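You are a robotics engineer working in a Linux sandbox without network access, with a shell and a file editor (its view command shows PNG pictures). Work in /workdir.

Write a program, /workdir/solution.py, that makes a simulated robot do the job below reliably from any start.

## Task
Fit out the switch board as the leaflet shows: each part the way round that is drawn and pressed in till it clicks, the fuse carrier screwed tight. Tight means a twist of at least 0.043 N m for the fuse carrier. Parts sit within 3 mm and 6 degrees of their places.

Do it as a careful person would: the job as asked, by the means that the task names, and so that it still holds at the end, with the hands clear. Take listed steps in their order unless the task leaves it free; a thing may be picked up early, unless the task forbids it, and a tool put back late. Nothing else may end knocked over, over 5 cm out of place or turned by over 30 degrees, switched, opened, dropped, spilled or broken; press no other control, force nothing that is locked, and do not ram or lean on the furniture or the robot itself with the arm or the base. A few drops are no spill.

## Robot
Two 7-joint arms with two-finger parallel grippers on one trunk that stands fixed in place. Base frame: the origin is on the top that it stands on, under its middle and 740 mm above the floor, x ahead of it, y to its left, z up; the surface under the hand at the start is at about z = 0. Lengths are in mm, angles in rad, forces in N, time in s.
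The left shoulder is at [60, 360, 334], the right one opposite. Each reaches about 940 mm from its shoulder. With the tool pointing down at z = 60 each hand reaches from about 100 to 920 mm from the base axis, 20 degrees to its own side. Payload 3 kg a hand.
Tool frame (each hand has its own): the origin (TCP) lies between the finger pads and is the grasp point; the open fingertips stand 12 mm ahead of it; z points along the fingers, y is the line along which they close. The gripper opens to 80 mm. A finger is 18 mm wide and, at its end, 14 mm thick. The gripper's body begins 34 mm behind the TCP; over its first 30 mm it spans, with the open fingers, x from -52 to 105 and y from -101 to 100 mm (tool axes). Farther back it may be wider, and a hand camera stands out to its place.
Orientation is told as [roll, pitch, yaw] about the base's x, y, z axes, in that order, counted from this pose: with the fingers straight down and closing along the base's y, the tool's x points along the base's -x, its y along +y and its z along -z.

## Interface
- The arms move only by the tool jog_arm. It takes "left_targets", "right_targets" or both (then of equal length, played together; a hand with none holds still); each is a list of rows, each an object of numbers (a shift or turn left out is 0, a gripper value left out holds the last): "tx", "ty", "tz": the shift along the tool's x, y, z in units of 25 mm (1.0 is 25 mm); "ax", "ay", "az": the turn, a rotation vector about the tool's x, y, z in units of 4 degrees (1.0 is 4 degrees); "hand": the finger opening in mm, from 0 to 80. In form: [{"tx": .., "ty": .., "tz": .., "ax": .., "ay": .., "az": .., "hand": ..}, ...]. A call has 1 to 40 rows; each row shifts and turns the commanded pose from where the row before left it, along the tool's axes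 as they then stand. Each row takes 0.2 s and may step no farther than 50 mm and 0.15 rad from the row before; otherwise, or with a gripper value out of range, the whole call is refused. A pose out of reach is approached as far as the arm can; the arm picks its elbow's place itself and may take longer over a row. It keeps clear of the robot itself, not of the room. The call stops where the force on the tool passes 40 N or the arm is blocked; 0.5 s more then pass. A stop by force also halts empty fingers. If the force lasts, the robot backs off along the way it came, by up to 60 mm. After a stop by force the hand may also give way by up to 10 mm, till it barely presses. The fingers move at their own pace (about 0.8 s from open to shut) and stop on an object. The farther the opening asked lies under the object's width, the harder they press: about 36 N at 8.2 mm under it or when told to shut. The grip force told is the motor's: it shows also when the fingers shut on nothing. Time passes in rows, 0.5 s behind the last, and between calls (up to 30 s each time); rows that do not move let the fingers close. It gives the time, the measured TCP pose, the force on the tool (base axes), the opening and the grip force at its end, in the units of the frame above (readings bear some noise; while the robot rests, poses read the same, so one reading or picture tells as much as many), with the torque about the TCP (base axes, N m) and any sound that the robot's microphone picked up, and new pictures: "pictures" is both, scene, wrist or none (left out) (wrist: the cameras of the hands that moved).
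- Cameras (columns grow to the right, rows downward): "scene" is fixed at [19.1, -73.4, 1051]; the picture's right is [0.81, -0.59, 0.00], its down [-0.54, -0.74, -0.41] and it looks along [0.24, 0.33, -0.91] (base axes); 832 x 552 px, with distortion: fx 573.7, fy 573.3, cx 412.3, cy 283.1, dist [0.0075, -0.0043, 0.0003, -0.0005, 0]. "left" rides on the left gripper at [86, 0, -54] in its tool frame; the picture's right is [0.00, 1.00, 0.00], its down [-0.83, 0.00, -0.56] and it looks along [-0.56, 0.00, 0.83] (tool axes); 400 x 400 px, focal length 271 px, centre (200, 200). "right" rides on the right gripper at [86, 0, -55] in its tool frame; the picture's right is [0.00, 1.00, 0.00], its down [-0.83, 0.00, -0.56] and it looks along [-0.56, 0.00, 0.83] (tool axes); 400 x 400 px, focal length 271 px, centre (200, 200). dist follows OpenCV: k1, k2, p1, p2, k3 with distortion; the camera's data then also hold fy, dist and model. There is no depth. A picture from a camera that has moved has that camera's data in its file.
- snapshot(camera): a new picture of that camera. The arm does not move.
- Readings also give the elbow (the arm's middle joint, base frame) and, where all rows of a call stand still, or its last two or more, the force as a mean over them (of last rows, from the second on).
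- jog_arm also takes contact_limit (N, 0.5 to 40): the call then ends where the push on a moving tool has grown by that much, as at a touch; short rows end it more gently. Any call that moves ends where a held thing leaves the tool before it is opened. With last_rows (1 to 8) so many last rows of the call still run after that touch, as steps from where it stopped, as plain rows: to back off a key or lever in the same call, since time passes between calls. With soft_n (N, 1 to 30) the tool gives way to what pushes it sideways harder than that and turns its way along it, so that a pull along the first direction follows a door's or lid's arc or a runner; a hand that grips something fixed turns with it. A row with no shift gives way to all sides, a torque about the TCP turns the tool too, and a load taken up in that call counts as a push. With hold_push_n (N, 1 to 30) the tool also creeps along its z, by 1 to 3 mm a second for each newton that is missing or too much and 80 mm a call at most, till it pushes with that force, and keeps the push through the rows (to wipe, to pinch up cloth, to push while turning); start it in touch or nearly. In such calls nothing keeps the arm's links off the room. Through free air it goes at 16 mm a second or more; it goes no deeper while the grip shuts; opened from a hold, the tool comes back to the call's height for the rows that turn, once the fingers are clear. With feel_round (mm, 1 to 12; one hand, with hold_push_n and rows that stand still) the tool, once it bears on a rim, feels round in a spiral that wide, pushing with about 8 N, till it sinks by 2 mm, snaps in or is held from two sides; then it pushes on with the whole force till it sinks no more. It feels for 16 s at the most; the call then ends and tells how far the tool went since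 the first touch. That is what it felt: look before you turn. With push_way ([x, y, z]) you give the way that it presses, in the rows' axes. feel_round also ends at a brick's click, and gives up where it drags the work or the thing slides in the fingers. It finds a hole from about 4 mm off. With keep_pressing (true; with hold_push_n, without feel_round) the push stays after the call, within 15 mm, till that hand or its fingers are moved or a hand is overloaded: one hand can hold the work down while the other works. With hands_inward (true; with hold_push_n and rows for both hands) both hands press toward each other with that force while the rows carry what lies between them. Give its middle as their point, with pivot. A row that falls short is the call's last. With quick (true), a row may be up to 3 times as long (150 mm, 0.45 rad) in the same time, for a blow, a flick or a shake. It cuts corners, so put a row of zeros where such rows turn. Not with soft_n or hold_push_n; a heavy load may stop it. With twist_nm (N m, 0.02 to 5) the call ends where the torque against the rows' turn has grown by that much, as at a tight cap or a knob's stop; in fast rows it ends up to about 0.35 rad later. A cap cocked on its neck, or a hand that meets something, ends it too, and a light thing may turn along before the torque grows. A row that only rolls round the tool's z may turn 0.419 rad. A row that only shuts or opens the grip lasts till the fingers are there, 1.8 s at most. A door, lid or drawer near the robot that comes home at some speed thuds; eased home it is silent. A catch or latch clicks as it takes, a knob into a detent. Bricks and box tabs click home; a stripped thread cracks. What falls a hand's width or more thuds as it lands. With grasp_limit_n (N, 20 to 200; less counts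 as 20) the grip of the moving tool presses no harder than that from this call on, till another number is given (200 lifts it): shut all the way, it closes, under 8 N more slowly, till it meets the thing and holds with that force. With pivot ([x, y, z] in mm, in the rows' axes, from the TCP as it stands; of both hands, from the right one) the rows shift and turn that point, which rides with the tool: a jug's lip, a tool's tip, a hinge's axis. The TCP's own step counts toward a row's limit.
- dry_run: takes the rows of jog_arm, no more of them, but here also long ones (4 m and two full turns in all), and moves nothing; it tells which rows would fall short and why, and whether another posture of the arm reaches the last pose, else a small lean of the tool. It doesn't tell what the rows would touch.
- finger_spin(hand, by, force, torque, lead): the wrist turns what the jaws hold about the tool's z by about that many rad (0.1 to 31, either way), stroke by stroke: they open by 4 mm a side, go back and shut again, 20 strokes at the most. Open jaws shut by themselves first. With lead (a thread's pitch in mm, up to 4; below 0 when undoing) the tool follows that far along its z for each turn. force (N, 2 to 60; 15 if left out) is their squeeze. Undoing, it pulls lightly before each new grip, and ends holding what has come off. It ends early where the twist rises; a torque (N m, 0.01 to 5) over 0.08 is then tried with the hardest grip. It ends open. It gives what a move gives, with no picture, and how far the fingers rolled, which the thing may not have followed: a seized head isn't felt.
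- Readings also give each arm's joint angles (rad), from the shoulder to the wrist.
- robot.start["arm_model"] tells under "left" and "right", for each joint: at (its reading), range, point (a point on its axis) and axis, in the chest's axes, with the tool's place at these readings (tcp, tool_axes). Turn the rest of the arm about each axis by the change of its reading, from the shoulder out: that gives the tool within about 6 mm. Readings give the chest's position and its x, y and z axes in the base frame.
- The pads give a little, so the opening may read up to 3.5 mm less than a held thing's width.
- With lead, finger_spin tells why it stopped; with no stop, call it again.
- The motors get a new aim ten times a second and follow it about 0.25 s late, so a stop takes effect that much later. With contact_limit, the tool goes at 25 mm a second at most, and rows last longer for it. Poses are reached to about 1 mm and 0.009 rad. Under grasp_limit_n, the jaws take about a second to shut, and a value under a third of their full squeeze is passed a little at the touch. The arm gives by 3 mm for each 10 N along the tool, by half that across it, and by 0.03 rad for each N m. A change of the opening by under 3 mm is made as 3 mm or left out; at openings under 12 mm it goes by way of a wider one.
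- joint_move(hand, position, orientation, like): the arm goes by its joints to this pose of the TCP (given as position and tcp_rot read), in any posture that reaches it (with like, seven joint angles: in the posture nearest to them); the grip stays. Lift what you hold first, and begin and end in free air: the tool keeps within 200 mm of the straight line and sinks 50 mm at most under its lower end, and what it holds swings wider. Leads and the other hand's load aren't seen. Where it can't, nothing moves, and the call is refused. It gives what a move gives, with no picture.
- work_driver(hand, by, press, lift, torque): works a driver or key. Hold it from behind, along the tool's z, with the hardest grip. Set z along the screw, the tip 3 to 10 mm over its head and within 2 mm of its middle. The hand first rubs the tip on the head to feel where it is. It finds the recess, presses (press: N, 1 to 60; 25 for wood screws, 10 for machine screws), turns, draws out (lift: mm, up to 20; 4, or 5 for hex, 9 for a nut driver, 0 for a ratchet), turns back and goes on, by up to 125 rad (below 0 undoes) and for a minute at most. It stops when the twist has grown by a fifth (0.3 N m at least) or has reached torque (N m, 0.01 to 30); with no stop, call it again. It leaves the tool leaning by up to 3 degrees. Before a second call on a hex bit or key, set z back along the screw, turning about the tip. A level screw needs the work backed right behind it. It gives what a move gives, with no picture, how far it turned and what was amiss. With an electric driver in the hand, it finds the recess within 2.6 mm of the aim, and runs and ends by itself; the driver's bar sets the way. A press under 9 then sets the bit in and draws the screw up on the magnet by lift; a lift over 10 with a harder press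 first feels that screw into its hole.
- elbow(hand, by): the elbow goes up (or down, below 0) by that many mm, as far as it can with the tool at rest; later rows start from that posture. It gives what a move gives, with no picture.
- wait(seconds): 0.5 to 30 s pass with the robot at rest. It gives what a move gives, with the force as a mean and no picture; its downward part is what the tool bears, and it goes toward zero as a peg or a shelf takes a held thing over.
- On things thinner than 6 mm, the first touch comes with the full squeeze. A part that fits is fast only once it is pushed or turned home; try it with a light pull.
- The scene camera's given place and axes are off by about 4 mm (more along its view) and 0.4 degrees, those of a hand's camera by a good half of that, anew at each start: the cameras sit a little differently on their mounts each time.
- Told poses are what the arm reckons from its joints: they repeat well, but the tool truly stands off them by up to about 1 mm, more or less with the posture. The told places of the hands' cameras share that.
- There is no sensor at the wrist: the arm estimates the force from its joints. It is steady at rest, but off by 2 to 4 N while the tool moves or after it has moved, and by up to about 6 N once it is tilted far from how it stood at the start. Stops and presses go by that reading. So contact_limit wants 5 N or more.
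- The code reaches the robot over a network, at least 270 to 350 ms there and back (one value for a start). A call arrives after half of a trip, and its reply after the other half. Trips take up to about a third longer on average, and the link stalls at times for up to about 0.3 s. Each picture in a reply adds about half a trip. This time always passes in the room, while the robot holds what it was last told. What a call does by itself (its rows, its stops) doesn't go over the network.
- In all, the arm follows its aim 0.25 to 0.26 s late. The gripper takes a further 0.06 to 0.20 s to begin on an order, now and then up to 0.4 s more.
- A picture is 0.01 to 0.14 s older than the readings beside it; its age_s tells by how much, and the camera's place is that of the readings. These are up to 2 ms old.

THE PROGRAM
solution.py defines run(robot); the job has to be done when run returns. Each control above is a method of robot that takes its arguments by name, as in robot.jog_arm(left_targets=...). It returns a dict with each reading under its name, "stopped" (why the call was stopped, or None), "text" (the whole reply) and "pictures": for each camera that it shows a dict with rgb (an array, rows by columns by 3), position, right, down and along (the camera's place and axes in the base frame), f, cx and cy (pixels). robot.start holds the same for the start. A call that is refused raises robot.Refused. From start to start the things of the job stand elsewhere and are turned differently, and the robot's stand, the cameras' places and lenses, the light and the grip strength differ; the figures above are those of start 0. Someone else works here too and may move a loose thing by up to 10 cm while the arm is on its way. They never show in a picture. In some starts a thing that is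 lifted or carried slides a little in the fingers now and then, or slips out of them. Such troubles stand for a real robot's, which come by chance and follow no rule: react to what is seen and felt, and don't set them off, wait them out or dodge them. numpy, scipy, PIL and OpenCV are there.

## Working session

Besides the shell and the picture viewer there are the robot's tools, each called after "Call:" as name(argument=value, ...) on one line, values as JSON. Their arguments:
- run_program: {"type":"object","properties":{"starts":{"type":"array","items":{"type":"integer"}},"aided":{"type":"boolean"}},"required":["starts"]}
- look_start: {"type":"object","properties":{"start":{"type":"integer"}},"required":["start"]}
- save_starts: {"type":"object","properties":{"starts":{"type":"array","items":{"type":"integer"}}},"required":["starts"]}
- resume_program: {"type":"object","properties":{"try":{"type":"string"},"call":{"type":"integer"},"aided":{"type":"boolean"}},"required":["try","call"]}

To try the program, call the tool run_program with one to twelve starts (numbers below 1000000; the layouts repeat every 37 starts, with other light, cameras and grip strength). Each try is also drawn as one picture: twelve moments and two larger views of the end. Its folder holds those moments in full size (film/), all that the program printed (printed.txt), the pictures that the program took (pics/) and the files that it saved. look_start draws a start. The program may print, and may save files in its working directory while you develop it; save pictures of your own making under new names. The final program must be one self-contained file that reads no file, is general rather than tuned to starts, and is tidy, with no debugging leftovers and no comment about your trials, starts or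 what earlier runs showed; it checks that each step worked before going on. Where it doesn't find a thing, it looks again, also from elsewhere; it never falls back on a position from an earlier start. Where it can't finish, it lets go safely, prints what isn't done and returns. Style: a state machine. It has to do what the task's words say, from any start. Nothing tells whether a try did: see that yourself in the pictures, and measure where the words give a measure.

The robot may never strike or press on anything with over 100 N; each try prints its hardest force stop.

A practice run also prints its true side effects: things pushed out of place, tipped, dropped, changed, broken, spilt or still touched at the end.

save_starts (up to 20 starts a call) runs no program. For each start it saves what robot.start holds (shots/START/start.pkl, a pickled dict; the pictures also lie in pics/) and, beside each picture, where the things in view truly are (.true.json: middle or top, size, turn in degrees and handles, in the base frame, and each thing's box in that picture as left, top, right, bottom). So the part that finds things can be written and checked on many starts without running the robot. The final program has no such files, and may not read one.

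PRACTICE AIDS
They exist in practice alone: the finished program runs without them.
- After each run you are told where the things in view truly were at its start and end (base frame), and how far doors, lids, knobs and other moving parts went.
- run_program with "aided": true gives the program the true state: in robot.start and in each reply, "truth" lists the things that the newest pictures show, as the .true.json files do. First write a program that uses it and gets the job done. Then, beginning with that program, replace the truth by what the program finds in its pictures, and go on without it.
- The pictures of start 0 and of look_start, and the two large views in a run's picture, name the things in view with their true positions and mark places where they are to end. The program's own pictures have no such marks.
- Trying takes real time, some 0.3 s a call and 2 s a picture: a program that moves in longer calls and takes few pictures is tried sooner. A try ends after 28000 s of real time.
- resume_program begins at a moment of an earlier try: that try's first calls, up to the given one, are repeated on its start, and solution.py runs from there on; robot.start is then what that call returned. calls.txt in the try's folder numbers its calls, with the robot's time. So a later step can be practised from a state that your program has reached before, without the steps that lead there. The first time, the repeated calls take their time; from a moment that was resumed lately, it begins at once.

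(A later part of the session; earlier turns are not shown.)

```bash
cd /workdir; cat src/00_head.py src/10_parts.py
```

```text
"""Fits out the modular switch board with two arms, as its leaflet shows.

Lengths are in mm, angles in rad, poses are 4 x 4 matrices in the base frame.
"""
import collections
import copy
import enum
import itertools

import cv2
import numpy as np
from scipy.optimize import linear_sum_assignment
from scipy.spatial import ConvexHull
from scipy.spatial.transform import Rotation

# ----------------------------------------------------------------------------
# Geometry
# ----------------------------------------------------------------------------

X, Y, Z = np.eye(3)
DEG = np.pi / 180


def shift(x=0.0, y=0.0, z=0.0):
    pose = np.eye(4)
    pose[:3, 3] = x, y, z
    return pose


def turn(axis, angle=1.0):
    pose = np.eye(4)
    pose[:3, :3] = Rotation.from_rotvec(np.multiply(axis, angle)).as_matrix()
    return pose


def frame(x, y, z, origin=(0, 0, 0)):
    pose = np.eye(4)
    pose[:3] = np.column_stack([x, y, z, origin])
    pose[:3, :3] = Rotation.from_matrix(pose[:3, :3]).as_matrix()
    return pose


inv = np.linalg.inv


def apply(pose, points):
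    return np.asarray(points, float) @ pose[:3, :3].T + pose[:3, 3]


def norm(vectors):
    return np.linalg.norm(vectors, axis=-1)


def unit(vectors):
    return vectors / np.maximum(norm(vectors), 1e-9)[..., None]


def twist(start, end):
    """Shift and rotation vector from one pose to another, in the first one's axes."""
    step = inv(start) @ end
    return np.r_[step[:3, 3], Rotation.from_matrix(step[:3, :3]).as_rotvec()]


def moved(pose, step):
    return pose @ shift(*step[:3]) @ turn(step[3:])


def raised(pose, height):
    return shift(z=height) @ pose


def gap(a, b):
    return norm(a[:3, 3] - b[:3, 3])


# ----------------------------------------------------------------------------
# Shapes of the parts. A part's z points out of the board, its y the way of the
# plate's arrow. The origin lies in the face on which the part comes to rest.
# ----------------------------------------------------------------------------

def prism(outline, z0, z1):
    return np.array([(x, y, z) for z in (z0, z1) for x, y in outline], float)


def block(width, length, z0, z1, x=0.0, y=0.0):
    corners = itertools.product((x - width / 2, x + width / 2), (y - length / 2, y + length / 2))
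    return prism(list(corners), z0, z1)


def disc(diameter, z0, z1, x=0.0, y=0.0, sides=16):
    angles = np.arange(sides) * 2 * np.pi / sides
    return prism(np.c_[x + diameter / 2 * np.cos(angles), y + diameter / 2 * np.sin(angles)], z0, z1)


class Shape:
    """A union of coloured convex solids, with points sampled along its edges."""

    def __init__(self, solids, spacing=2.0):
        self.solids = solids
        self.colours = np.array([colour for _, colour in solids] + ["table"])
        self.corners = np.vstack([points for points, _ in solids])
        self.low, self.high = self.corners.min(0), self.corners.max(0)
        self.middle = (self.low + self.high) / 2
        hulls = [ConvexHull(points) for points, _ in solids]
        self.telltales = {paint: 0.12 * hull.volume ** (2 / 3) for (_, paint), hull in zip(solids, hulls)
                          if hull.volume > 2500}
        planes = [np.unique(hull.equations.round(5) + 0.0, axis=0) for hull in hulls]
        self.first = np.cumsum([0] + [len(p) for p in planes[:-1]])
        self.planes = np.vstack(planes)
        self.owner = np.repeat(np.arange(len(solids)), [len(p) for p in planes])
        self.edges = self.sample_edges(hulls, spacing)

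    def sample_edges(self, hulls, spacing):
        """Rows of point, tangent and the two faces' normals; seams are left out."""
        rows = []
        for hull in hulls:
            for i, j in np.ndindex(hull.neighbors.shape):
                n1, n2 = hull.equations[[i, hull.neighbors[i, j]], :3]
                a, b = hull.points[np.delete(hull.simplices[i], j)]
                if i < hull.neighbors[i, j] and n1 @ n2 < 0.9999 and norm(b - a) > 0.3:
                    count = max(1, int(norm(b - a) / spacing))
                    rows += [np.r_[a + (b - a) * (k + 0.5) / count, unit(b - a), n1, n2] for k in range(count)]
        rows = np.array(rows).reshape(-1, 4, 3)
        point, _, n1, n2 = rows.transpose(1, 0, 2)
        own = self.colour_at(point - 0.02 * (n1 + n2))
        beside = [self.colour_at(point + 0.02 * way) for way in (n1 - n2, n2 - n1)]
        return rows[(beside[0] != own) & (beside[1] != own)]

    def colour_at(self, points):
        depth = np.maximum.reduceat(points @ self.planes[:, :3].T + self.planes[:, 3], self.first, axis=1)
        return self.colours[np.where(depth.min(1) < 0, depth.argmin(1), -1)]

    def cast(self, eye, rays):
        """How many ray lengths from the eye each ray meets the shape, and the colour and normal there."""
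        rate = rays @ self.planes[:, :3].T
        rate[abs(rate) < 1e-9] = 1e-9
        reach = -(self.planes[:, :3] @ eye + self.planes[:, 3]) / rate
        entries = np.where(rate < 0, reach, 0)
        enter = np.maximum.reduceat(entries, self.first, axis=1)
        leave = np.minimum.reduceat(np.where(rate > 0, reach, np.inf), self.first, axis=1)
        enter[enter >= leave] = np.inf
        nearest, solid = enter.min(1), enter.argmin(1)
        face = np.where(self.owner == solid[:, None], entries, -1).argmax(1)
        return nearest, self.colours[np.where(np.isfinite(nearest), solid, -1)], self.planes[face, :3]


PITCH, ROW, SLOT = 23.4, 37.0, 40.4
FLANGE, FLANGE_LENGTH = 10.0, 46.0
BODY, BODY_LENGTH = 22.0, 40.0
PLATE_SIZE, PLATE_THICK, RIM = (184.0, 160.0), 8.0, 8.0
BOX_HEIGHT, WALL = 50.0, 12.0
PRINT = 0.1


def module(units, colour, *details):
    width = units * PITCH - 3.4
    body = np.vstack([block(width, BODY_LENGTH, 3 - BODY, 0.4), block(width - 4, BODY_LENGTH - 4, -BODY, 3 - BODY)])
    return Shape([(body, "dark"), (block(units * PITCH - 0.9, FLANGE_LENGTH - 0.6, 0.4, FLANGE), colour), *details])


def switch(colour, mark):
    wedge = np.vstack([block(18, 20, FLANGE, FLANGE + 1, y=10), [(-9, 20, FLANGE + 4), (9, 20, FLANGE + 4)]])
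    return module(1, colour, (wedge, colour), (block(18, 20, FLANGE, FLANGE + 1, y=-10), colour),
                  (block(13, 7, FLANGE + 1, FLANGE + 1 + PRINT, y=-13), mark))


def dot(diameter, x, y):
    return disc(diameter, FLANGE, FLANGE + PRINT, x, y, sides=12), "dark"


def label(width, length, y, colour):
    return block(width, length, FLANGE, FLANGE + PRINT, y=y), colour


def walls(width, length, thick, z0, z1):
    return ([block(width, thick, z0, z1, y=s * (length - thick) / 2) for s in (-1, 1)]
            + [block(thick, length - 2 * thick, z0, z1, x=s * (width - thick) / 2) for s in (-1, 1)])


def back_box():
    lower, upper = walls(*PLATE_SIZE, WALL, 6, BOX_HEIGHT - 3), walls(*PLATE_SIZE, WALL - 2, 6, BOX_HEIGHT)
    solids = [block(*PLATE_SIZE, 0, 6)] + [np.vstack(pair) for pair in zip(lower, upper)]
    return Shape([(solid, "wood") for solid in solids], spacing=5.0)


def grid_plate():
    width, length = PLATE_SIZE
    slot, rib, z0 = SLOT, 3.0, -PLATE_THICK
    side = width / 2 - 3 * PITCH + rib / 2
    border = length / 2 - ROW - slot / 2
    bars = [block(width, 2 * ROW - slot, z0, 0)]
    for s in (-1, 1):
        bars.append(block(width, border, z0, 0, y=s * (length - border) / 2))
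        bars += [block(side, slot, z0, 0, x=e * (width - side) / 2, y=s * ROW) for e in (-1, 1)]
        bars += [block(rib, slot, z0, 0, x=s * k * PITCH, y=s * ROW) for k in (-2, -1, 0, 1)]
    arrow = [prism([(-9, -2), (9, -2), (0, 7)], 0, PRINT), block(6.4, 5, 0, PRINT, y=-4.5)]
    rim = walls(width - 2 * WALL - 1, length - 2 * WALL - 1, 4, z0 - RIM, z0)
    return Shape([(bar, "grey") for bar in rim + bars] + [(part, "red") for part in arrow], spacing=4.0)


SHAPES = {
    "back box": back_box(),
    "grid plate": grid_plate(),
    "white switch": switch("white", "red"),
    "red switch": switch("red", "white"),
    "pilot lamp": module(1, "white", (block(13, 28, FLANGE, FLANGE + 2), "green")),
    "fuse holder": module(1, "dark", dot(6, 0, 0), label(14, 5, -17, "yellow")),
    "charging port": module(1, "blue", label(13, 4, 8, "dark"), label(13, 4, -8, "dark")),
    "socket": module(2, "white", dot(7.5, 0, 11), dot(5.5, -9.5, -11), dot(5.5, 9.5, -11)),
    "fan regulator": module(2, "white", (np.vstack([disc(6, FLANGE, FLANGE + 8), [(0, 0, FLANGE + 11)]]), "steel"),
                            *[dot(1.6 + 0.66 * k, 18 * np.cos((215 - 50 * k) * DEG), 18 * np.sin((215 - 50 * k) * DEG))
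                              for k in range(6)]),
    "fuse carrier": Shape([(disc(5, -20, -15), "steel"), (disc(5, -4, 0), "steel"), (disc(16, 0, 15), "orange")]),
    "knob": Shape([(disc(27.6, 0, 16), "dark")]),
    "fuse stand": Shape([(block(40, 40, 0, 24), "tan"), (disc(6, 24, 24 + PRINT), "dark")]),
}


OPEN, FINGERTIP = 80.0, 12.0


def finger_solids(opening):
    """The pads, tips and flaring shanks of both fingers, in the tool frame."""
    tip = block(19, 15, -11, FINGERTIP, y=opening / 2 + 7)
    shank = np.vstack([block(19, 6, -11, -10, y=opening / 2 + 12), block(23, 26, -34, -25, y=opening / 2 + 14)])
    return [points * (1, side, 1) for points in (tip, shank) for side in (-1, 1)]


def finger_pads():
    """The dark pads of the open fingers, without the edges of their grooved faces."""
    pads = Shape([(block(17.4, 9.5, -5.3, 9.7, y=side * (OPEN + 9.5) / 2), "dark") for side in (-1, 1)]
                 + [(block(17, 1, -6, -5.3, y=side * (OPEN / 2 + 8.6)), "white") for side in (-1, 1)], spacing=0.7)
    _, y, z = pads.edges[:, 0].T
    pads.edges = pads.edges[(abs(y) > OPEN / 2 + 3) & (z > -5.4) & ((z > -5.2) | (abs(y) < OPEN / 2 + 8.3))]
    return pads


PADS = finger_pads()
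```

```bash
cd /workdir; cat src/20_vision.py
```

```text
# ----------------------------------------------------------------------------
# Pictures
# ----------------------------------------------------------------------------

# The tints that each paint passes through: lit, shaded, then in gloss or bounced light.
# A tint is three logarithms relative to the bench: brightness, red to green, blue to green.
PAINTS = {
    "table": ((0.2, 0.01, -0.01), (-0.55, 0.03, -0.03), (-0.3, -0.07, 0.07), (0.1, -0.06, 0.06)),
    "wood": ((-0.08, 0.06, 0.0), (-1.05, 0.23, -0.3)),
    "tan": ((0.4, -0.01, -0.17), (-0.65, 0.09, -0.3)),
    "dark": ((-0.3, -0.23, 0.23), (-1.4, -0.11, 0.09), (-1.9, 0.0, 0.0), (-1.15, 0.02, -0.03)),
    "grey": ((0.5, -0.25, 0.25), (-0.6, -0.2, 0.18)),
    "steel": ((0.6, -0.2, 0.18), (-0.1, -0.19, 0.15)),
    "white": ((0.95, -0.22, 0.2), (-0.1, -0.16, 0.13), (0.3, -0.22, 0.2)),
    "red": ((0.1, 0.8, 0.17), (-0.75, 0.95, -0.05)),
    "blue": ((0.15, -0.6, 0.75), (-0.85, -0.45, 0.68)),
    "green": ((-0.2, -0.85, -0.35), (-0.95, -0.72, -0.55)),
    "orange": ((0.3, 0.39, -0.55), (-0.6, 0.47, -0.8)),
    "yellow": ((0.4, -0.07, -0.65), (-0.7, 0.0, -0.58)),
}


def tints(rgb):
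    logs = np.log(rgb + 6.0)
    return np.stack([np.log(rgb.mean(-1) + 6.0), logs[..., 0] - logs[..., 1], logs[..., 2] - logs[..., 1]], -1)


def likeness(tint, paint):
    """How well tints match a paint in any light, from 0 to 1."""
    stops = np.float32(PAINTS[paint])
    vivid = norm(stops[:2, 1:].mean(0) - (-0.2, 0.18))
    spread = np.float32([0.17, *[0.05 + 0.16 * max(vivid - 0.3, 0)] * 2])
    squares = np.inf
    for start, end in zip(stops, stops[1:]):
        offset, span = (tint - start) / spread, (end - start) / spread
        offset -= np.clip(offset @ span / (span @ span), 0, 1)[..., None] * span
        squares = np.minimum(squares, (offset ** 2).sum(-1))
    return (1 + squares / 6) ** -2.5


def sample(image, pixels):
    """An image's values at an array of (column, row) places; 0 outside."""
    return cv2.remap(image, np.float32(pixels), None, cv2.INTER_LINEAR)


def fill_hull(image, pixels, value):
    cv2.fillConvexPoly(image, cv2.convexHull(np.int32(np.clip(pixels, -2000, 2000) * 16)), value, shift=4)


class View:
    """One picture of a hand's camera."""

    def __init__(self, hand, picture):
        self.hand, self.tool, self.opening = hand, hand.pose, hand.opening
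        self.told = frame(picture["right"], picture["down"], picture["along"], picture["position"])
        self.focal, self.centre = picture["f"], np.array([picture["cx"], picture["cy"]]) - 0.5
        self.image = cv2.GaussianBlur(np.float32(picture["rgb"]), (0, 0), 0.7)
        self.clear = np.ones(self.image.shape[:2], np.float32)

    @property
    def camera(self):
        return self.told @ self.hand.mount

    @property
    def eye(self):
        return self.camera[:3, 3]

    def project(self, points):
        local = apply(inv(self.camera), points)
        return local[..., :2] / np.maximum(local[..., 2:], 1.0) * self.focal + self.centre

    def behind(self, *solids):
        """This picture without what convex solids hide."""
        mask, view = np.ones_like(self.clear), copy.copy(self)
        for points in solids:
            fill_hull(mask, self.project(points), 0)
        view.clear = self.clear * cv2.erode(mask, np.ones((5, 5)))
        return view

    def behind_fingers(self):
        return self.behind(*[apply(self.tool, points) for points in finger_solids(self.opening)])

    def shows(self, points):
        return sample(self.clear, self.project(points)[None])[0] > 0.99

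    def tints_at(self, points):
        """Tints relative to the bench at a grid of points, and which of them are in sight."""
        pixels = self.project(points)
        return tints(sample(self.image, pixels)) - np.float32(self.hand.bench), sample(self.clear, pixels) > 0.99

    def shade(self, paints, upward):
        """The colours that faces of these paints should have, by how far they face upward."""
        lit, shaded = np.array([PAINTS[paint][:2] for paint in paints]).reshape(-1, 2, 3).transpose(1, 0, 2)
        tint = shaded + (lit - shaded) * np.clip(upward, 0, 1)[:, None] + self.hand.bench
        ratios = np.exp(tint[:, [1, 1, 2]] * (1, 0, 1))
        return ratios / ratios.mean(1, keepdims=True) * np.exp(tint[:, :1])


def bench_tint(views):
    """The tint of the bench before the robot, as one camera sees it."""
    points = np.stack(np.broadcast_arrays(np.arange(140, 430, 4.0)[:, None], np.arange(-330, 360, 4.0), 0.0), -1)
    pixels = [view.project(points) for view in views]
    tint = np.vstack([tints(sample(view.image, at))[sample(view.clear, at) > 0.99] for view, at in zip(views, pixels)])
    warmth = tint[:, 1] - tint[:, 2]
    return np.median(tint[abs(warmth - np.percentile(warmth, 60)) < 0.13], 0)


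def calibrate(hand, views):
    """Learns how a hand's camera sees the bench, and from the finger pads how it sits on its mount."""
    hand.bench, hand.mount = bench_tint(views), np.eye(4)
    view = copy.copy(views[0])
    view.image, view.clear = np.median([each.image for each in views], 0), np.ones_like(view.clear)
    starts = [view.tool @ shift(x, y) for x in (-5, 0, 5) for y in (-3, 3)]
    fits = [fit(PADS, start, [view], (8, 8, 8, 1e-4, 1e-4, 1e-4), view.tool, (14, 9, 5, 3, 2, 2), "white") for start in starts]
    pose = max(fits, key=lambda result: result[1])[0]
    pose, support = fit(PADS, pose, [view], (3, 3, 3, 0.003, 0.003, 0.003), view.tool, (2, 2), "white")
    if support > 0.45:
        hand.mount = inv(view.told) @ view.tool @ inv(pose) @ view.told


def find_edges(shape, pose, view, reach, backdrop):
    """For each edge point in sight: where it is, how far off it shows (px), how clearly, and px per mm of shift."""
    eye = apply(inv(pose), view.eye)
    point, tangent, n1, n2 = shape.edges.transpose(1, 0, 2)
    rays = point - eye
    across = unit(np.cross(rays, tangent))
    chosen = view.shows(apply(pose, point)) & (abs((unit(rays) * tangent).sum(1)) < 0.95)
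    chosen[chosen] = shape.cast(eye, rays[chosen])[0] > 1 - 0.15 / norm(rays[chosen])
    point, across, rays = point[chosen], across[chosen], rays[chosen]
    if not len(point):
        return np.zeros((0, 3)), np.zeros(0), np.zeros(0), np.zeros((0, 3))
    colours, outline = [], False
    for side in (-0.3, 0.3):
        depth, paints, normals = shape.cast(eye, rays + side * across)
        missed = np.isinf(depth)
        colours.append(view.shade(np.where(missed, backdrop or "table", paints),
                                  np.where(missed, 0.75, normals @ pose[2, :3])))
        outline = outline | missed
    step = colours[1] - colours[0]
    unsure = (outline & (backdrop is None)) | (norm(step) < 15)
    useful = outline | ~unsure
    places = apply(pose, point)
    pixels = view.project(places)
    rates = np.stack([view.project(places + 0.01 * axis) - pixels for axis in (X, Y, Z)], 1) / 0.01
    along = unit(np.einsum("ni,nij->nj", tangent[chosen] @ pose[:3, :3].T, rates))
    normal = along[:, ::-1] * (-1, 1)
    normal *= np.sign(np.einsum("ni,nij,nj->n", across @ pose[:3, :3].T, rates, normal))[:, None]
    offsets = np.arange(-reach - 1, reach + 1.01, 0.5)
    line = pixels[:, None] + normal[:, None] * offsets[:, None]
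    profile = sum(sample(view.image, line + k * along[:, None]) for k in (-1, 0, 1)) / 3
    slope = profile[:, 2:] - profile[:, :-2]
    slope = np.where(unsure[:, None], norm(slope), (slope * unit(step)[:, None]).sum(-1))
    before, middle, after, offsets = slope[:, :-2], slope[:, 1:-1], slope[:, 2:], offsets[2:-2]
    peaks = np.where((middle >= before) & (middle > after), np.maximum(middle, 0), 0)
    best = np.arange(len(peaks)), (peaks * np.exp(-(offsets / reach) ** 2)).argmax(1)
    fine = 0.25 * (before - after)[best] / np.minimum((before - 2 * middle + after)[best], -1e-6)
    useful &= sample(view.clear, line).min(1) > 0.99
    found = (places, offsets[best[1]] + np.clip(fine, -0.25, 0.25), np.minimum(peaks[best] / 12, 1) ** 2,
             np.einsum("nij,nj->ni", rates, normal))
    return tuple(values[useful] for values in found)


def fit(shape, guess, views, slack, axes=np.eye(4), reaches=(6, 4, 3, 2, 2, 1.5, 1.5), backdrop="table"):
    """The pose near a guess whose edges match the pictures, and the share of edges that do.

    slack tells how far the guess may be off along and about the given axes.
    """
    pivot = axes.copy()
    pivot[:3, 3] = apply(guess, shape.middle)
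    stiffness, change, pose, support = 1 / np.square(slack), np.zeros(6), guess, 0.0
    for reach in reaches:
        found = [find_edges(shape, pose, view, reach, backdrop) for view in views]
        places, offsets, clearness, rates = (np.concatenate(column) for column in zip(*found))
        if len(places) < 8:
            return guess, 0.0
        rates = rates @ pivot[:3, :3]
        jacobian = np.c_[rates, np.cross(apply(inv(pivot), places) - change[:3], rates)]
        step = np.zeros(6)
        for scale in (reach / 2, reach / 3, reach / 4):
            weighted = jacobian.T * clearness / (1 + ((offsets - jacobian @ step) / scale) ** 2)
            step = np.linalg.solve(weighted @ jacobian + np.diag(stiffness), weighted @ offsets - stiffness * change)
        change += step
        pose = moved(pivot, change) @ inv(pivot) @ guess
        support = np.mean((abs(offsets - jacobian @ step) < 0.8) & (clearness > 0.1))
    return pose, support


def rate_guesses(guesses, views, cell, offsets=np.zeros((1, 3)), radius=40.0):
    """How well painted (shape, pose) guesses, shifted by each offset, match the pictures.

    Gives the matching area in mm^2 (less what contradicts), and the area of each guess.
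    """
    middle = np.mean([apply(pose, shape.middle) for shape, pose in guesses], 0)
    paints = ["table", *sorted({paint for shape, _ in guesses for _, paint in shape.solids})]
    half = int(radius / cell)
    wide = half + int(norm(offsets).max() / cell) + 1
    scores, areas = np.zeros((len(guesses), len(offsets))), np.zeros(len(guesses))
    for view in views:
        ahead = unit(middle - view.eye)
        right = unit(np.cross(view.camera[:3, 1], ahead))
        sight, distance = frame(right, np.cross(ahead, right), ahead, view.eye), norm(middle - view.eye)
        steps = np.arange(-wide, wide + 1) * cell
        tint, seen = view.tints_at(apply(sight, np.stack(np.broadcast_arrays(steps, steps[:, None], distance), -1)))
        likes = np.array([likeness(tint, paint) for paint in paints])
        likes /= np.maximum(likes.max(0), 0.25)
        gains = likes - likes[0] - (1 - np.maximum(likes, likes[0])) / 2
        gains[0] = 0.6 * (likes[0] - 1)
        windows = np.lib.stride_tricks.sliding_window_view(np.float32(gains * seen), (2 * half + 1,) * 2, (1, 2))
        column, row = np.round(offsets @ sight[:3, :2] / cell).astype(int).T + wide - half
        labels = np.zeros((len(guesses), 2 * half + 1, 2 * half + 1), np.uint8)
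        for label, (shape, pose) in zip(labels, guesses):
            placing = inv(sight) @ pose
            height = inv(placing)[2, 3]
            for points, paint in sorted(shape.solids, key=lambda solid: -abs(solid[0][:, 2].mean() - height)):
                local = apply(placing, points)
                fill_hull(label, local[:, :2] / local[:, 2:] * distance / cell + half, paints.index(paint) + 1)
            label[(cv2.dilate(label, np.ones((2 * round(3 / cell) + 1,) * 2)) > 0) & (label == 0)] = 1
        for k, window in enumerate(windows):
            scores += np.float32(labels == k + 1).reshape(len(labels), -1) @ window[row, column].reshape(len(row), -1).T
        areas += (labels > 1).sum((1, 2))
    return scores * cell ** 2 / len(views), areas * cell ** 2 / len(views)
```

```bash
cd /workdir; cat src/25_room.py
```

```text
# ----------------------------------------------------------------------------
# What lies on the bench
# ----------------------------------------------------------------------------

class Obstacle:
    """A box with rounded edges."""

    def __init__(self, pose, half, rounding=0.0):
        self.pose, self.half, self.rounding = pose, np.asarray(half, float), rounding

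    @classmethod
    def between(cls, low, high, rounding=0.0, pose=np.eye(4)):
        return cls(pose @ shift(*np.add(low, high) / 2), np.subtract(high, low) / 2, rounding)

    def distance(self, points):
        beyond = abs((points - self.pose[:3, 3]) @ self.pose[:3, :3]) - self.half
        return norm(np.maximum(beyond, 0)) + np.minimum(beyond.max(-1), 0) - self.rounding

    def hides(self, points, eye):
        """Whether it stands between the eye and each point."""
        start, half = apply(inv(self.pose), eye), self.half + 0.8 * self.rounding
        rays = (points - eye) @ self.pose[:3, :3] + 1e-9
        near, far = (-start - np.sign(rays) * half) / rays, (-start + np.sign(rays) * half) / rays
        return np.maximum(near.max(-1), 0) < np.minimum(far.min(-1), 1)

    def corners(self):
        return apply(self.pose, np.array(list(itertools.product((-1, 1), repeat=3))) * self.half)


def robot_body(shoulders):
    """The camera mast and the arms' feet, with the berth that the robot gives them."""
    parts = [Obstacle.between((0, 0, -50), (0, 0, 20), 58), Obstacle.between((-80, -25, 85), (70, 25, 106), 14),
             Obstacle.between((-130, -20, 100), (15, 20, 1100), 14)]
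    for x, y, _ in shoulders:
        parts += [Obstacle.between((x, y, -50), (x, y, 220), 82),
                  Obstacle.between((x - 150, y - 92, -50), (x + 25, y + 92, 25), 10),
                  Obstacle.between((x - 150, y - 70, 0), (x, y + 70, 130), 14)]
    return parts


def leaflet(foot, width=420.0):
    """A sheet that leans back from the middle of its foot."""
    return Obstacle.between((0, -width / 2, -170), (330, width / 2, 0), pose=foot @ turn(Y, -54 * DEG))


class Thing:
    """One part of the job, and where it was seen last. It is sure once its face has been seen from near by."""

    def __init__(self, kind, pose):
        self.kind, self.shape, self.pose, self.sure = kind, SHAPES[kind], pose, False

    @property
    def middle(self):
        return apply(self.pose, self.shape.middle)

    def obstacle(self):
        return Obstacle.between(self.shape.low, self.shape.high, pose=self.pose)

    def follow(self, views, least):
        """Refines its pose; tells whether the pictures show it there."""
        pose, match = fit(self.shape, self.pose, views, ON_BENCH, reaches=(8, 6, 4, 3, 2, 1.5, 1.5))
        if self.kind in SMALL_PARTS:
            match = min(match, max(quality for _, quality, _ in tell_apart(lookalikes(self.kind), pose, views).values()))
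        if match > least:
            self.pose = pose
        return match > least


ON_BENCH = (6, 6, 0.3, 0.002, 0.002, 0.2)
BIG_PARTS = ["back box", "grid plate"]
SMALL_PARTS = ["white switch"] * 4 + ["fan regulator", "socket", "red switch", "pilot lamp", "fuse holder",
                                      "charging port", "fuse carrier", "knob", "fuse stand"]
LOOKALIKES = [("white switch", "pilot lamp"), ("socket", "fan regulator"), ("red switch",), ("charging port",),
              ("fuse holder",), ("knob",), ("fuse carrier",), ("fuse stand",)]
MODULE_RESTS = [np.eye(4), turn(Y, -86 * DEG), turn(X, 83 * DEG), turn(X, np.pi)]
RESTS = {"knob": [np.eye(4)], "fuse stand": [np.eye(4)], "fuse carrier": [turn(Y, -np.pi / 2), turn(X, np.pi)]}


def lookalikes(kind):
    return next((group for group in LOOKALIKES if kind in group), ())


def rested(shape, rotation, place):
    """The pose of a shape, turned so, that lies on the bench with its middle over a place."""
    x, y, _ = apply(rotation, shape.middle)
    return shift(place[0] - x, place[1] - y, -apply(rotation, shape.corners)[:, 2].min()) @ rotation


def spins(kind):
    """The turns about its own axis that change a part's marks but not its outline."""
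    count = {"socket": 4, "fan regulator": 4, "white switch": 2, "red switch": 2, "fuse holder": 2}.get(kind, 1)
    return [turn(Z, 2 * np.pi * k / count) for k in range(count)]


def tell_apart(kinds, pose, views):
    """For each of some parts with one outline: (score, quality, pose) of the way round that fits best."""
    guesses = [(kind, pose @ spin) for kind in kinds for spin in spins(kind)]
    scores, areas = rate_guesses([(SHAPES[kind], pose) for kind, pose in guesses], views, 0.6)
    return {guesses[i][0]: (scores[i, 0], scores[i, 0] / areas[i], guesses[i][1]) for i in np.argsort(scores[:, 0])}


def identify(place, views, span=15.0, groups=LOOKALIKES):
    """What may lie near a place: for each kind of part (score, quality, pose)."""
    steps = np.arange(-span - 16, span + 17, 2.0)
    patch = np.stack(np.broadcast_arrays(place[0] + steps, place[1] + steps[:, None], 12.0), -1)
    seen = [view.tints_at(patch) for view in views]
    area = {paint: 4 * max(((likeness(tint, paint) > np.maximum(likeness(tint, "table"), 0.3)) & clear).sum()
                           for tint, clear in seen) for paint in PAINTS}
    guesses = []
    for group in groups:
        shape = SHAPES[group[0]]
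        if all(area[paint] > least for paint, least in shape.telltales.items()):
            for rest in RESTS.get(group[0], MODULE_RESTS):
                yaws = np.arange(0, 180 if abs(rest[2, 2]) > 0.9 else 360, 15) * DEG
                guesses += [(group, rested(shape, turn(Z, yaw) @ rest, place)) for yaw in yaws]
    if not guesses:
        return {}
    steps = np.arange(-span, span + 1, 2.0)
    offsets = np.array([(x, y, 0) for x in steps for y in steps])
    scores, areas = rate_guesses([(SHAPES[group[0]], pose) for group, pose in guesses], views, 1.8, offsets)
    best, tried, results = scores.max(1), [], {}
    for i in np.argsort(-best):
        group, pose = guesses[i]
        if len(tried) == 4 or best[i] < 0.7 * best.max():
            break
        if best[i] < 0.25 * areas[i] or any(g == group and norm(twist(p, pose)[3:]) < 0.6 for g, p in tried):
            continue
        tried.append((group, pose))
        pose = shift(*offsets[scores[i].argmax()]) @ pose
        pose, support = fit(SHAPES[group[0]], pose, views, ON_BENCH, reaches=(4, 3, 2, 1.5))
        for kind, (score, quality, pose) in tell_apart(group, pose, views).items():
            if score * (1 + support) > results.get(kind, (0,))[0]:
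                results[kind] = score * (1 + support), quality, pose
    return results


def best_of(results):
    return max(results, key=lambda kind: results[kind][0])


class Chart:
    """Pictures laid flat on a level plane over the bench."""

    CELL = 3.0
    XS, YS = np.arange(-30, 720, CELL), np.arange(-500, 960, CELL)

    def __init__(self, views, height, screens=()):
        self.points = np.stack(np.broadcast_arrays(self.XS[:, None], self.YS, height), -1)
        self.tints, self.seen = (np.array(layers) for layers in zip(*[view.tints_at(self.points) for view in views]))
        for view, seen in zip(views, self.seen):
            behind = view.eye + (self.points - view.eye) * view.eye[2] / (view.eye[2] - height)
            for screen in screens:
                seen[seen] = ~screen.hides(behind[seen], view.eye)
        self.known = self.seen.any(0)

    def like(self, paint):
        values = np.zeros(self.seen.shape, np.float32)
        values[self.seen] = likeness(self.tints[self.seen], paint)
        return values

    def mean(self, values):
        return np.float32((values * self.seen).sum(0) / np.maximum(self.seen.sum(0), 1))

    def bare(self):
        """Where any picture shows the bench."""
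        table = self.like("table")
        shares = table / np.maximum(np.maximum(table, self.like("tan")), 0.4)
        return np.max([cv2.GaussianBlur(share, (0, 0), 0.8) for share in shares], 0) > 0.6

    def search(self, values, pattern, radius, yaws):
        """The best match of a turned pattern at each cell, from -1 to 1, and its turn."""
        steps = np.arange(-int(radius / self.CELL), int(radius / self.CELL) + 1) * self.CELL
        x, y = np.meshgrid(steps, steps, indexing="ij")
        scores = []
        for yaw in yaws:
            weights = np.float32(pattern(x * np.cos(yaw) + y * np.sin(yaw), y * np.cos(yaw) - x * np.sin(yaw)))
            weights /= 2 * np.where(weights > 0, weights[weights > 0].sum(), -weights[weights < 0].sum())
            scores.append(cv2.filter2D(np.float32(values), -1, weights, borderType=cv2.BORDER_CONSTANT))
        return np.max(scores, 0), yaws[np.argmax(scores, 0)]

    def peaks(self, scores, least, apart):
        """Cells of the best scores, best first."""
        scores = scores.copy()
        while scores.max() > least:
            cell = np.unravel_index(scores.argmax(), scores.shape)
            yield cell
            scores[norm(self.points - self.points[cell]) < apart] = least


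def beyond_plate(u, v):
    return np.maximum(abs(u) - PLATE_SIZE[0] / 2, abs(v) - PLATE_SIZE[1] / 2)


def best_fit(shape, chart, values, pattern, views, height):
    """The pose of the box or the plate among the likely places in a chart, or None."""
    scores, yaws = chart.search(values, pattern, 135, np.arange(0, 180, 3) * DEG)
    found = []
    for cell in itertools.islice(chart.peaks(scores, 0.1, 30), 3):
        guess = shift(*chart.points[cell][:2], height) @ turn(Z, yaws[cell])
        near = [view for view in views if view.shows(apply(guess, shape.corners)).mean() > 0.2]
        if near:
            found += [fit(shape, guess @ turn(Z, half), near, ON_BENCH) for half in (0, np.pi)]
    pose, support = max(found, key=lambda result: result[1], default=(None, 0))
    return pose if support > 0.35 else None


def find_box(views):
    """Finds the box by the shaded walls inside its rim."""
    chart = Chart(views, BOX_HEIGHT)
    brightness, red, blue = np.moveaxis(chart.tints, -1, 0)
    shaded = (chart.seen & (brightness < -0.6) & (red - blue > 0.15)).any(0)

    def rim(u, v):
        beyond = beyond_plate(u, v)
        return 1.0 * ((beyond < -WALL) & (beyond > -WALL - 9)) - ((beyond > 3 - WALL) & (beyond < -1))

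    return best_fit(SHAPES["back box"], chart, (2.0 * shaded - 1) * chart.known, rim, views, 0)


def find_plate(shape, views, height):
    """Finds the plate, its top at this height, by its grey face."""
    chart = Chart(views, height)

    def face(u, v):
        beyond = beyond_plate(u, v)
        slots = (abs(abs(v) - ROW) < BODY_LENGTH / 2) & (abs(u) < 3 * PITCH)
        return np.where(beyond < 0, ~slots, -1.0 * (beyond < 10))

    grey = (chart.tints[..., 0] > -0.1) & (chart.tints[..., 1] - chart.tints[..., 2] < -0.28)
    pose = best_fit(shape, chart, chart.mean(2.0 * grey - 1), face, views, height)
    return None if pose is None else arrow_way(pose, views)


def arrow_way(pose, views):
    """The plate's pose, turned if need be so that its y runs the way of the arrow: the head is the wider end."""
    x, y = np.meshgrid(np.arange(-10, 10.1, 0.5), np.arange(-8, 8.1, 0.5))
    points = np.stack([x, y, np.full_like(x, PRINT / 2)], -1)
    arrow = 1.0 * (SHAPES["grid plate"].colour_at(points.reshape(-1, 3)) == "red").reshape(x.shape)
    vote = 0.0
    for view in views:
        tint, seen = view.tints_at(apply(pose, points))
        vote += seen.all() * (tint[..., 1] * (arrow - arrow[::-1])).sum() / gap(view.camera, pose) ** 3
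    return pose if vote > 0 else pose @ turn(Z, np.pi)


class Room:
    """All that the arms must keep clear of."""

    def __init__(self, shoulders, camera):
        self.body = robot_body(shoulders)
        self.walls = [Obstacle.between((725, -2000, 0), (2000, 2000, 2000)), Obstacle(shift(*camera), (0, 0, 0), 90),
                      Obstacle.between((-2000, -2000, 0), (2000, -610, 2000))]
        self.leaflets = [leaflet(shift(440), 3000)]
        self.neighbour = Obstacle.between((0, -600, 0), (725, 2000, 115))
        self.edge = None
        self.things, self.clutter, self.refuted = [], [], []

    def obstacles(self, ignore=()):
        return (self.body + self.walls + self.leaflets + [self.neighbour] + self.clutter
                + [thing.obstacle() for thing in self.things if thing not in ignore])

    def chart_furniture(self, views):
        """Finds the leaflets and the edge to the neighbouring bench."""
        chart = Chart(views, 0.0, self.body + [thing.obstacle() for thing in self.things])
        bare = chart.bare()
        shares = bare.sum(0) / np.maximum(chart.known.sum(0), 1)
        ends = chart.YS[(shares < 0.12) & (chart.known.sum(0) > 60) & (chart.YS > 300)]
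        self.edge = edge = ends[0] if len(ends) else chart.YS[-1]
        self.neighbour = Obstacle.between((0, edge + 85, 0), (725, 2000, 115))
        self.leaflets = [leaflet(shift(430, edge + 1100), 2000)]

        def foot(u, v):
            before, beside = (u < 0) & (u > -15), (u > 0) & (u < 70) & (abs(v) < 240)
            return np.where(abs(v) < 210, ((u > 0) & (u < 50)) - 1.0 * before, -0.7 * beside)

        chart.known[:, chart.YS > edge - 10] = False
        scores, yaws = chart.search(chart.known * (1 - 2.0 * bare), foot, 240, np.arange(-8, 8.1, 1) * DEG)
        seen = cv2.blur(np.float32(chart.known), (int(420 / chart.CELL), 3), borderType=cv2.BORDER_CONSTANT)
        scores *= (abs(chart.points[..., 0] - 500) < 110) * (chart.points[..., 1] < edge) / np.maximum(seen, 0.3) ** 0.5
        self.leaflets += [leaflet(shift(*chart.points[cell]) @ turn(Z, yaws[cell]))
                          for cell in chart.peaks(scores, 0.36, 400)]

    def screens(self):
        """What may hide a small part from a camera."""
        return self.body + self.leaflets + [thing.obstacle() for thing in self.things if thing.kind in BIG_PARTS]

    def in_sight(self, place, views, count):
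        """The nearest of the pictures that show a place and its surroundings."""
        ring = place + 22 * np.array([X, -X, Y, -Y, 0.5 * Z])
        ranked = []
        for view in views:
            free = view.shows(ring) & ~np.any([screen.hides(ring, view.eye) for screen in self.screens()], 0)
            if free[-1] and free.sum() >= 3:
                ranked.append((norm(view.eye - place) + 150 * (~free).sum(), view))
        return [view for _, view in sorted(ranked, key=lambda pair: pair[0])[:count]]

    def read_face(self, thing, view):
        """Settles a part's kind and way round by its face; a lookalike that bore that name takes the other."""
        if thing.kind in SMALL_PARTS:
            results = tell_apart(lookalikes(thing.kind), thing.pose, [view])
            kind = best_of(results)
            twins = [other for other in self.things if other.kind == kind != thing.kind and not other.sure]
            for other in twins[:1]:
                other.kind, other.shape = thing.kind, thing.shape
            thing.kind, thing.shape, thing.pose, thing.sure = kind, SHAPES[kind], results[kind][2], True

    def plausible(self, results):
        """Those findings that match well enough, lie in nothing else and were not refuted by a closer look."""
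        kept = {}
        for kind, result in results.items():
            middle = Thing(kind, result[2]).middle
            if (result[1] > 0.3 and all(screen.distance(middle) + screen.rounding / 4 > 3 for screen in self.screens())
                    and all(norm(middle - place) > 12 for place in self.refuted)):
                kept[kind] = result
        return kept

    def chart_parts(self, views, kinds):
        """Adds those of the wanted small parts that the pictures show; gives the boxes round all else."""
        chart = Chart(views, 10.0, self.screens())
        x, y = chart.points[..., 0], chart.points[..., 1]
        taken = chart.known & ~chart.bare() & (y < self.edge - 5) & (x > 20) & (x < 670)
        for thing in self.things:
            taken &= thing.obstacle().distance(chart.points) > 8
        blobs = cv2.GaussianBlur(np.float32(taken), (0, 0), 2.5) - 0.6 * cv2.GaussianBlur(np.float32(taken), (0, 0), 9)
        sightings = []
        for cell in chart.peaks(blobs, 0.12, 34):
            near = self.in_sight(chart.points[cell], views, 3)
            results = self.plausible(identify(chart.points[cell], near)) if near else {}
            if results:
                kind = best_of(results)
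                sightings.append((results[kind][0], Thing(kind, results[kind][2]).middle, results))
        places, distinct = [thing.middle for thing in self.things], []
        for _, middle, results in sorted(sightings, key=lambda sighting: -sighting[0]):
            if all(norm(middle - place) > 28 for place in places):
                places.append(middle)
                distinct.append(results)
        values = np.array([[results[kind][0] * results[kind][1] ** 2 if kind in results else 0 for kind in kinds]
                           for results in distinct]).reshape(len(distinct), len(kinds))
        for i, j in zip(*linear_sum_assignment(values, maximize=True)):
            if values[i, j] > 0:
                self.things.append(Thing(kinds[j], distinct[i][kinds[j]][2]))
                taken &= self.things[-1].obstacle().distance(chart.points) > 12
        count, labels = cv2.connectedComponents(cv2.morphologyEx(np.uint8(taken), cv2.MORPH_OPEN, np.ones((3, 3))))
        boxes = [cv2.minAreaRect(np.float32(chart.points[labels == label][:, :2])) for label in range(1, count)]
        return [Obstacle(shift(*middle) @ turn(Z, angle * DEG), (*np.add(size, 4) / 2, 22))
                for middle, size, angle in boxes]
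```

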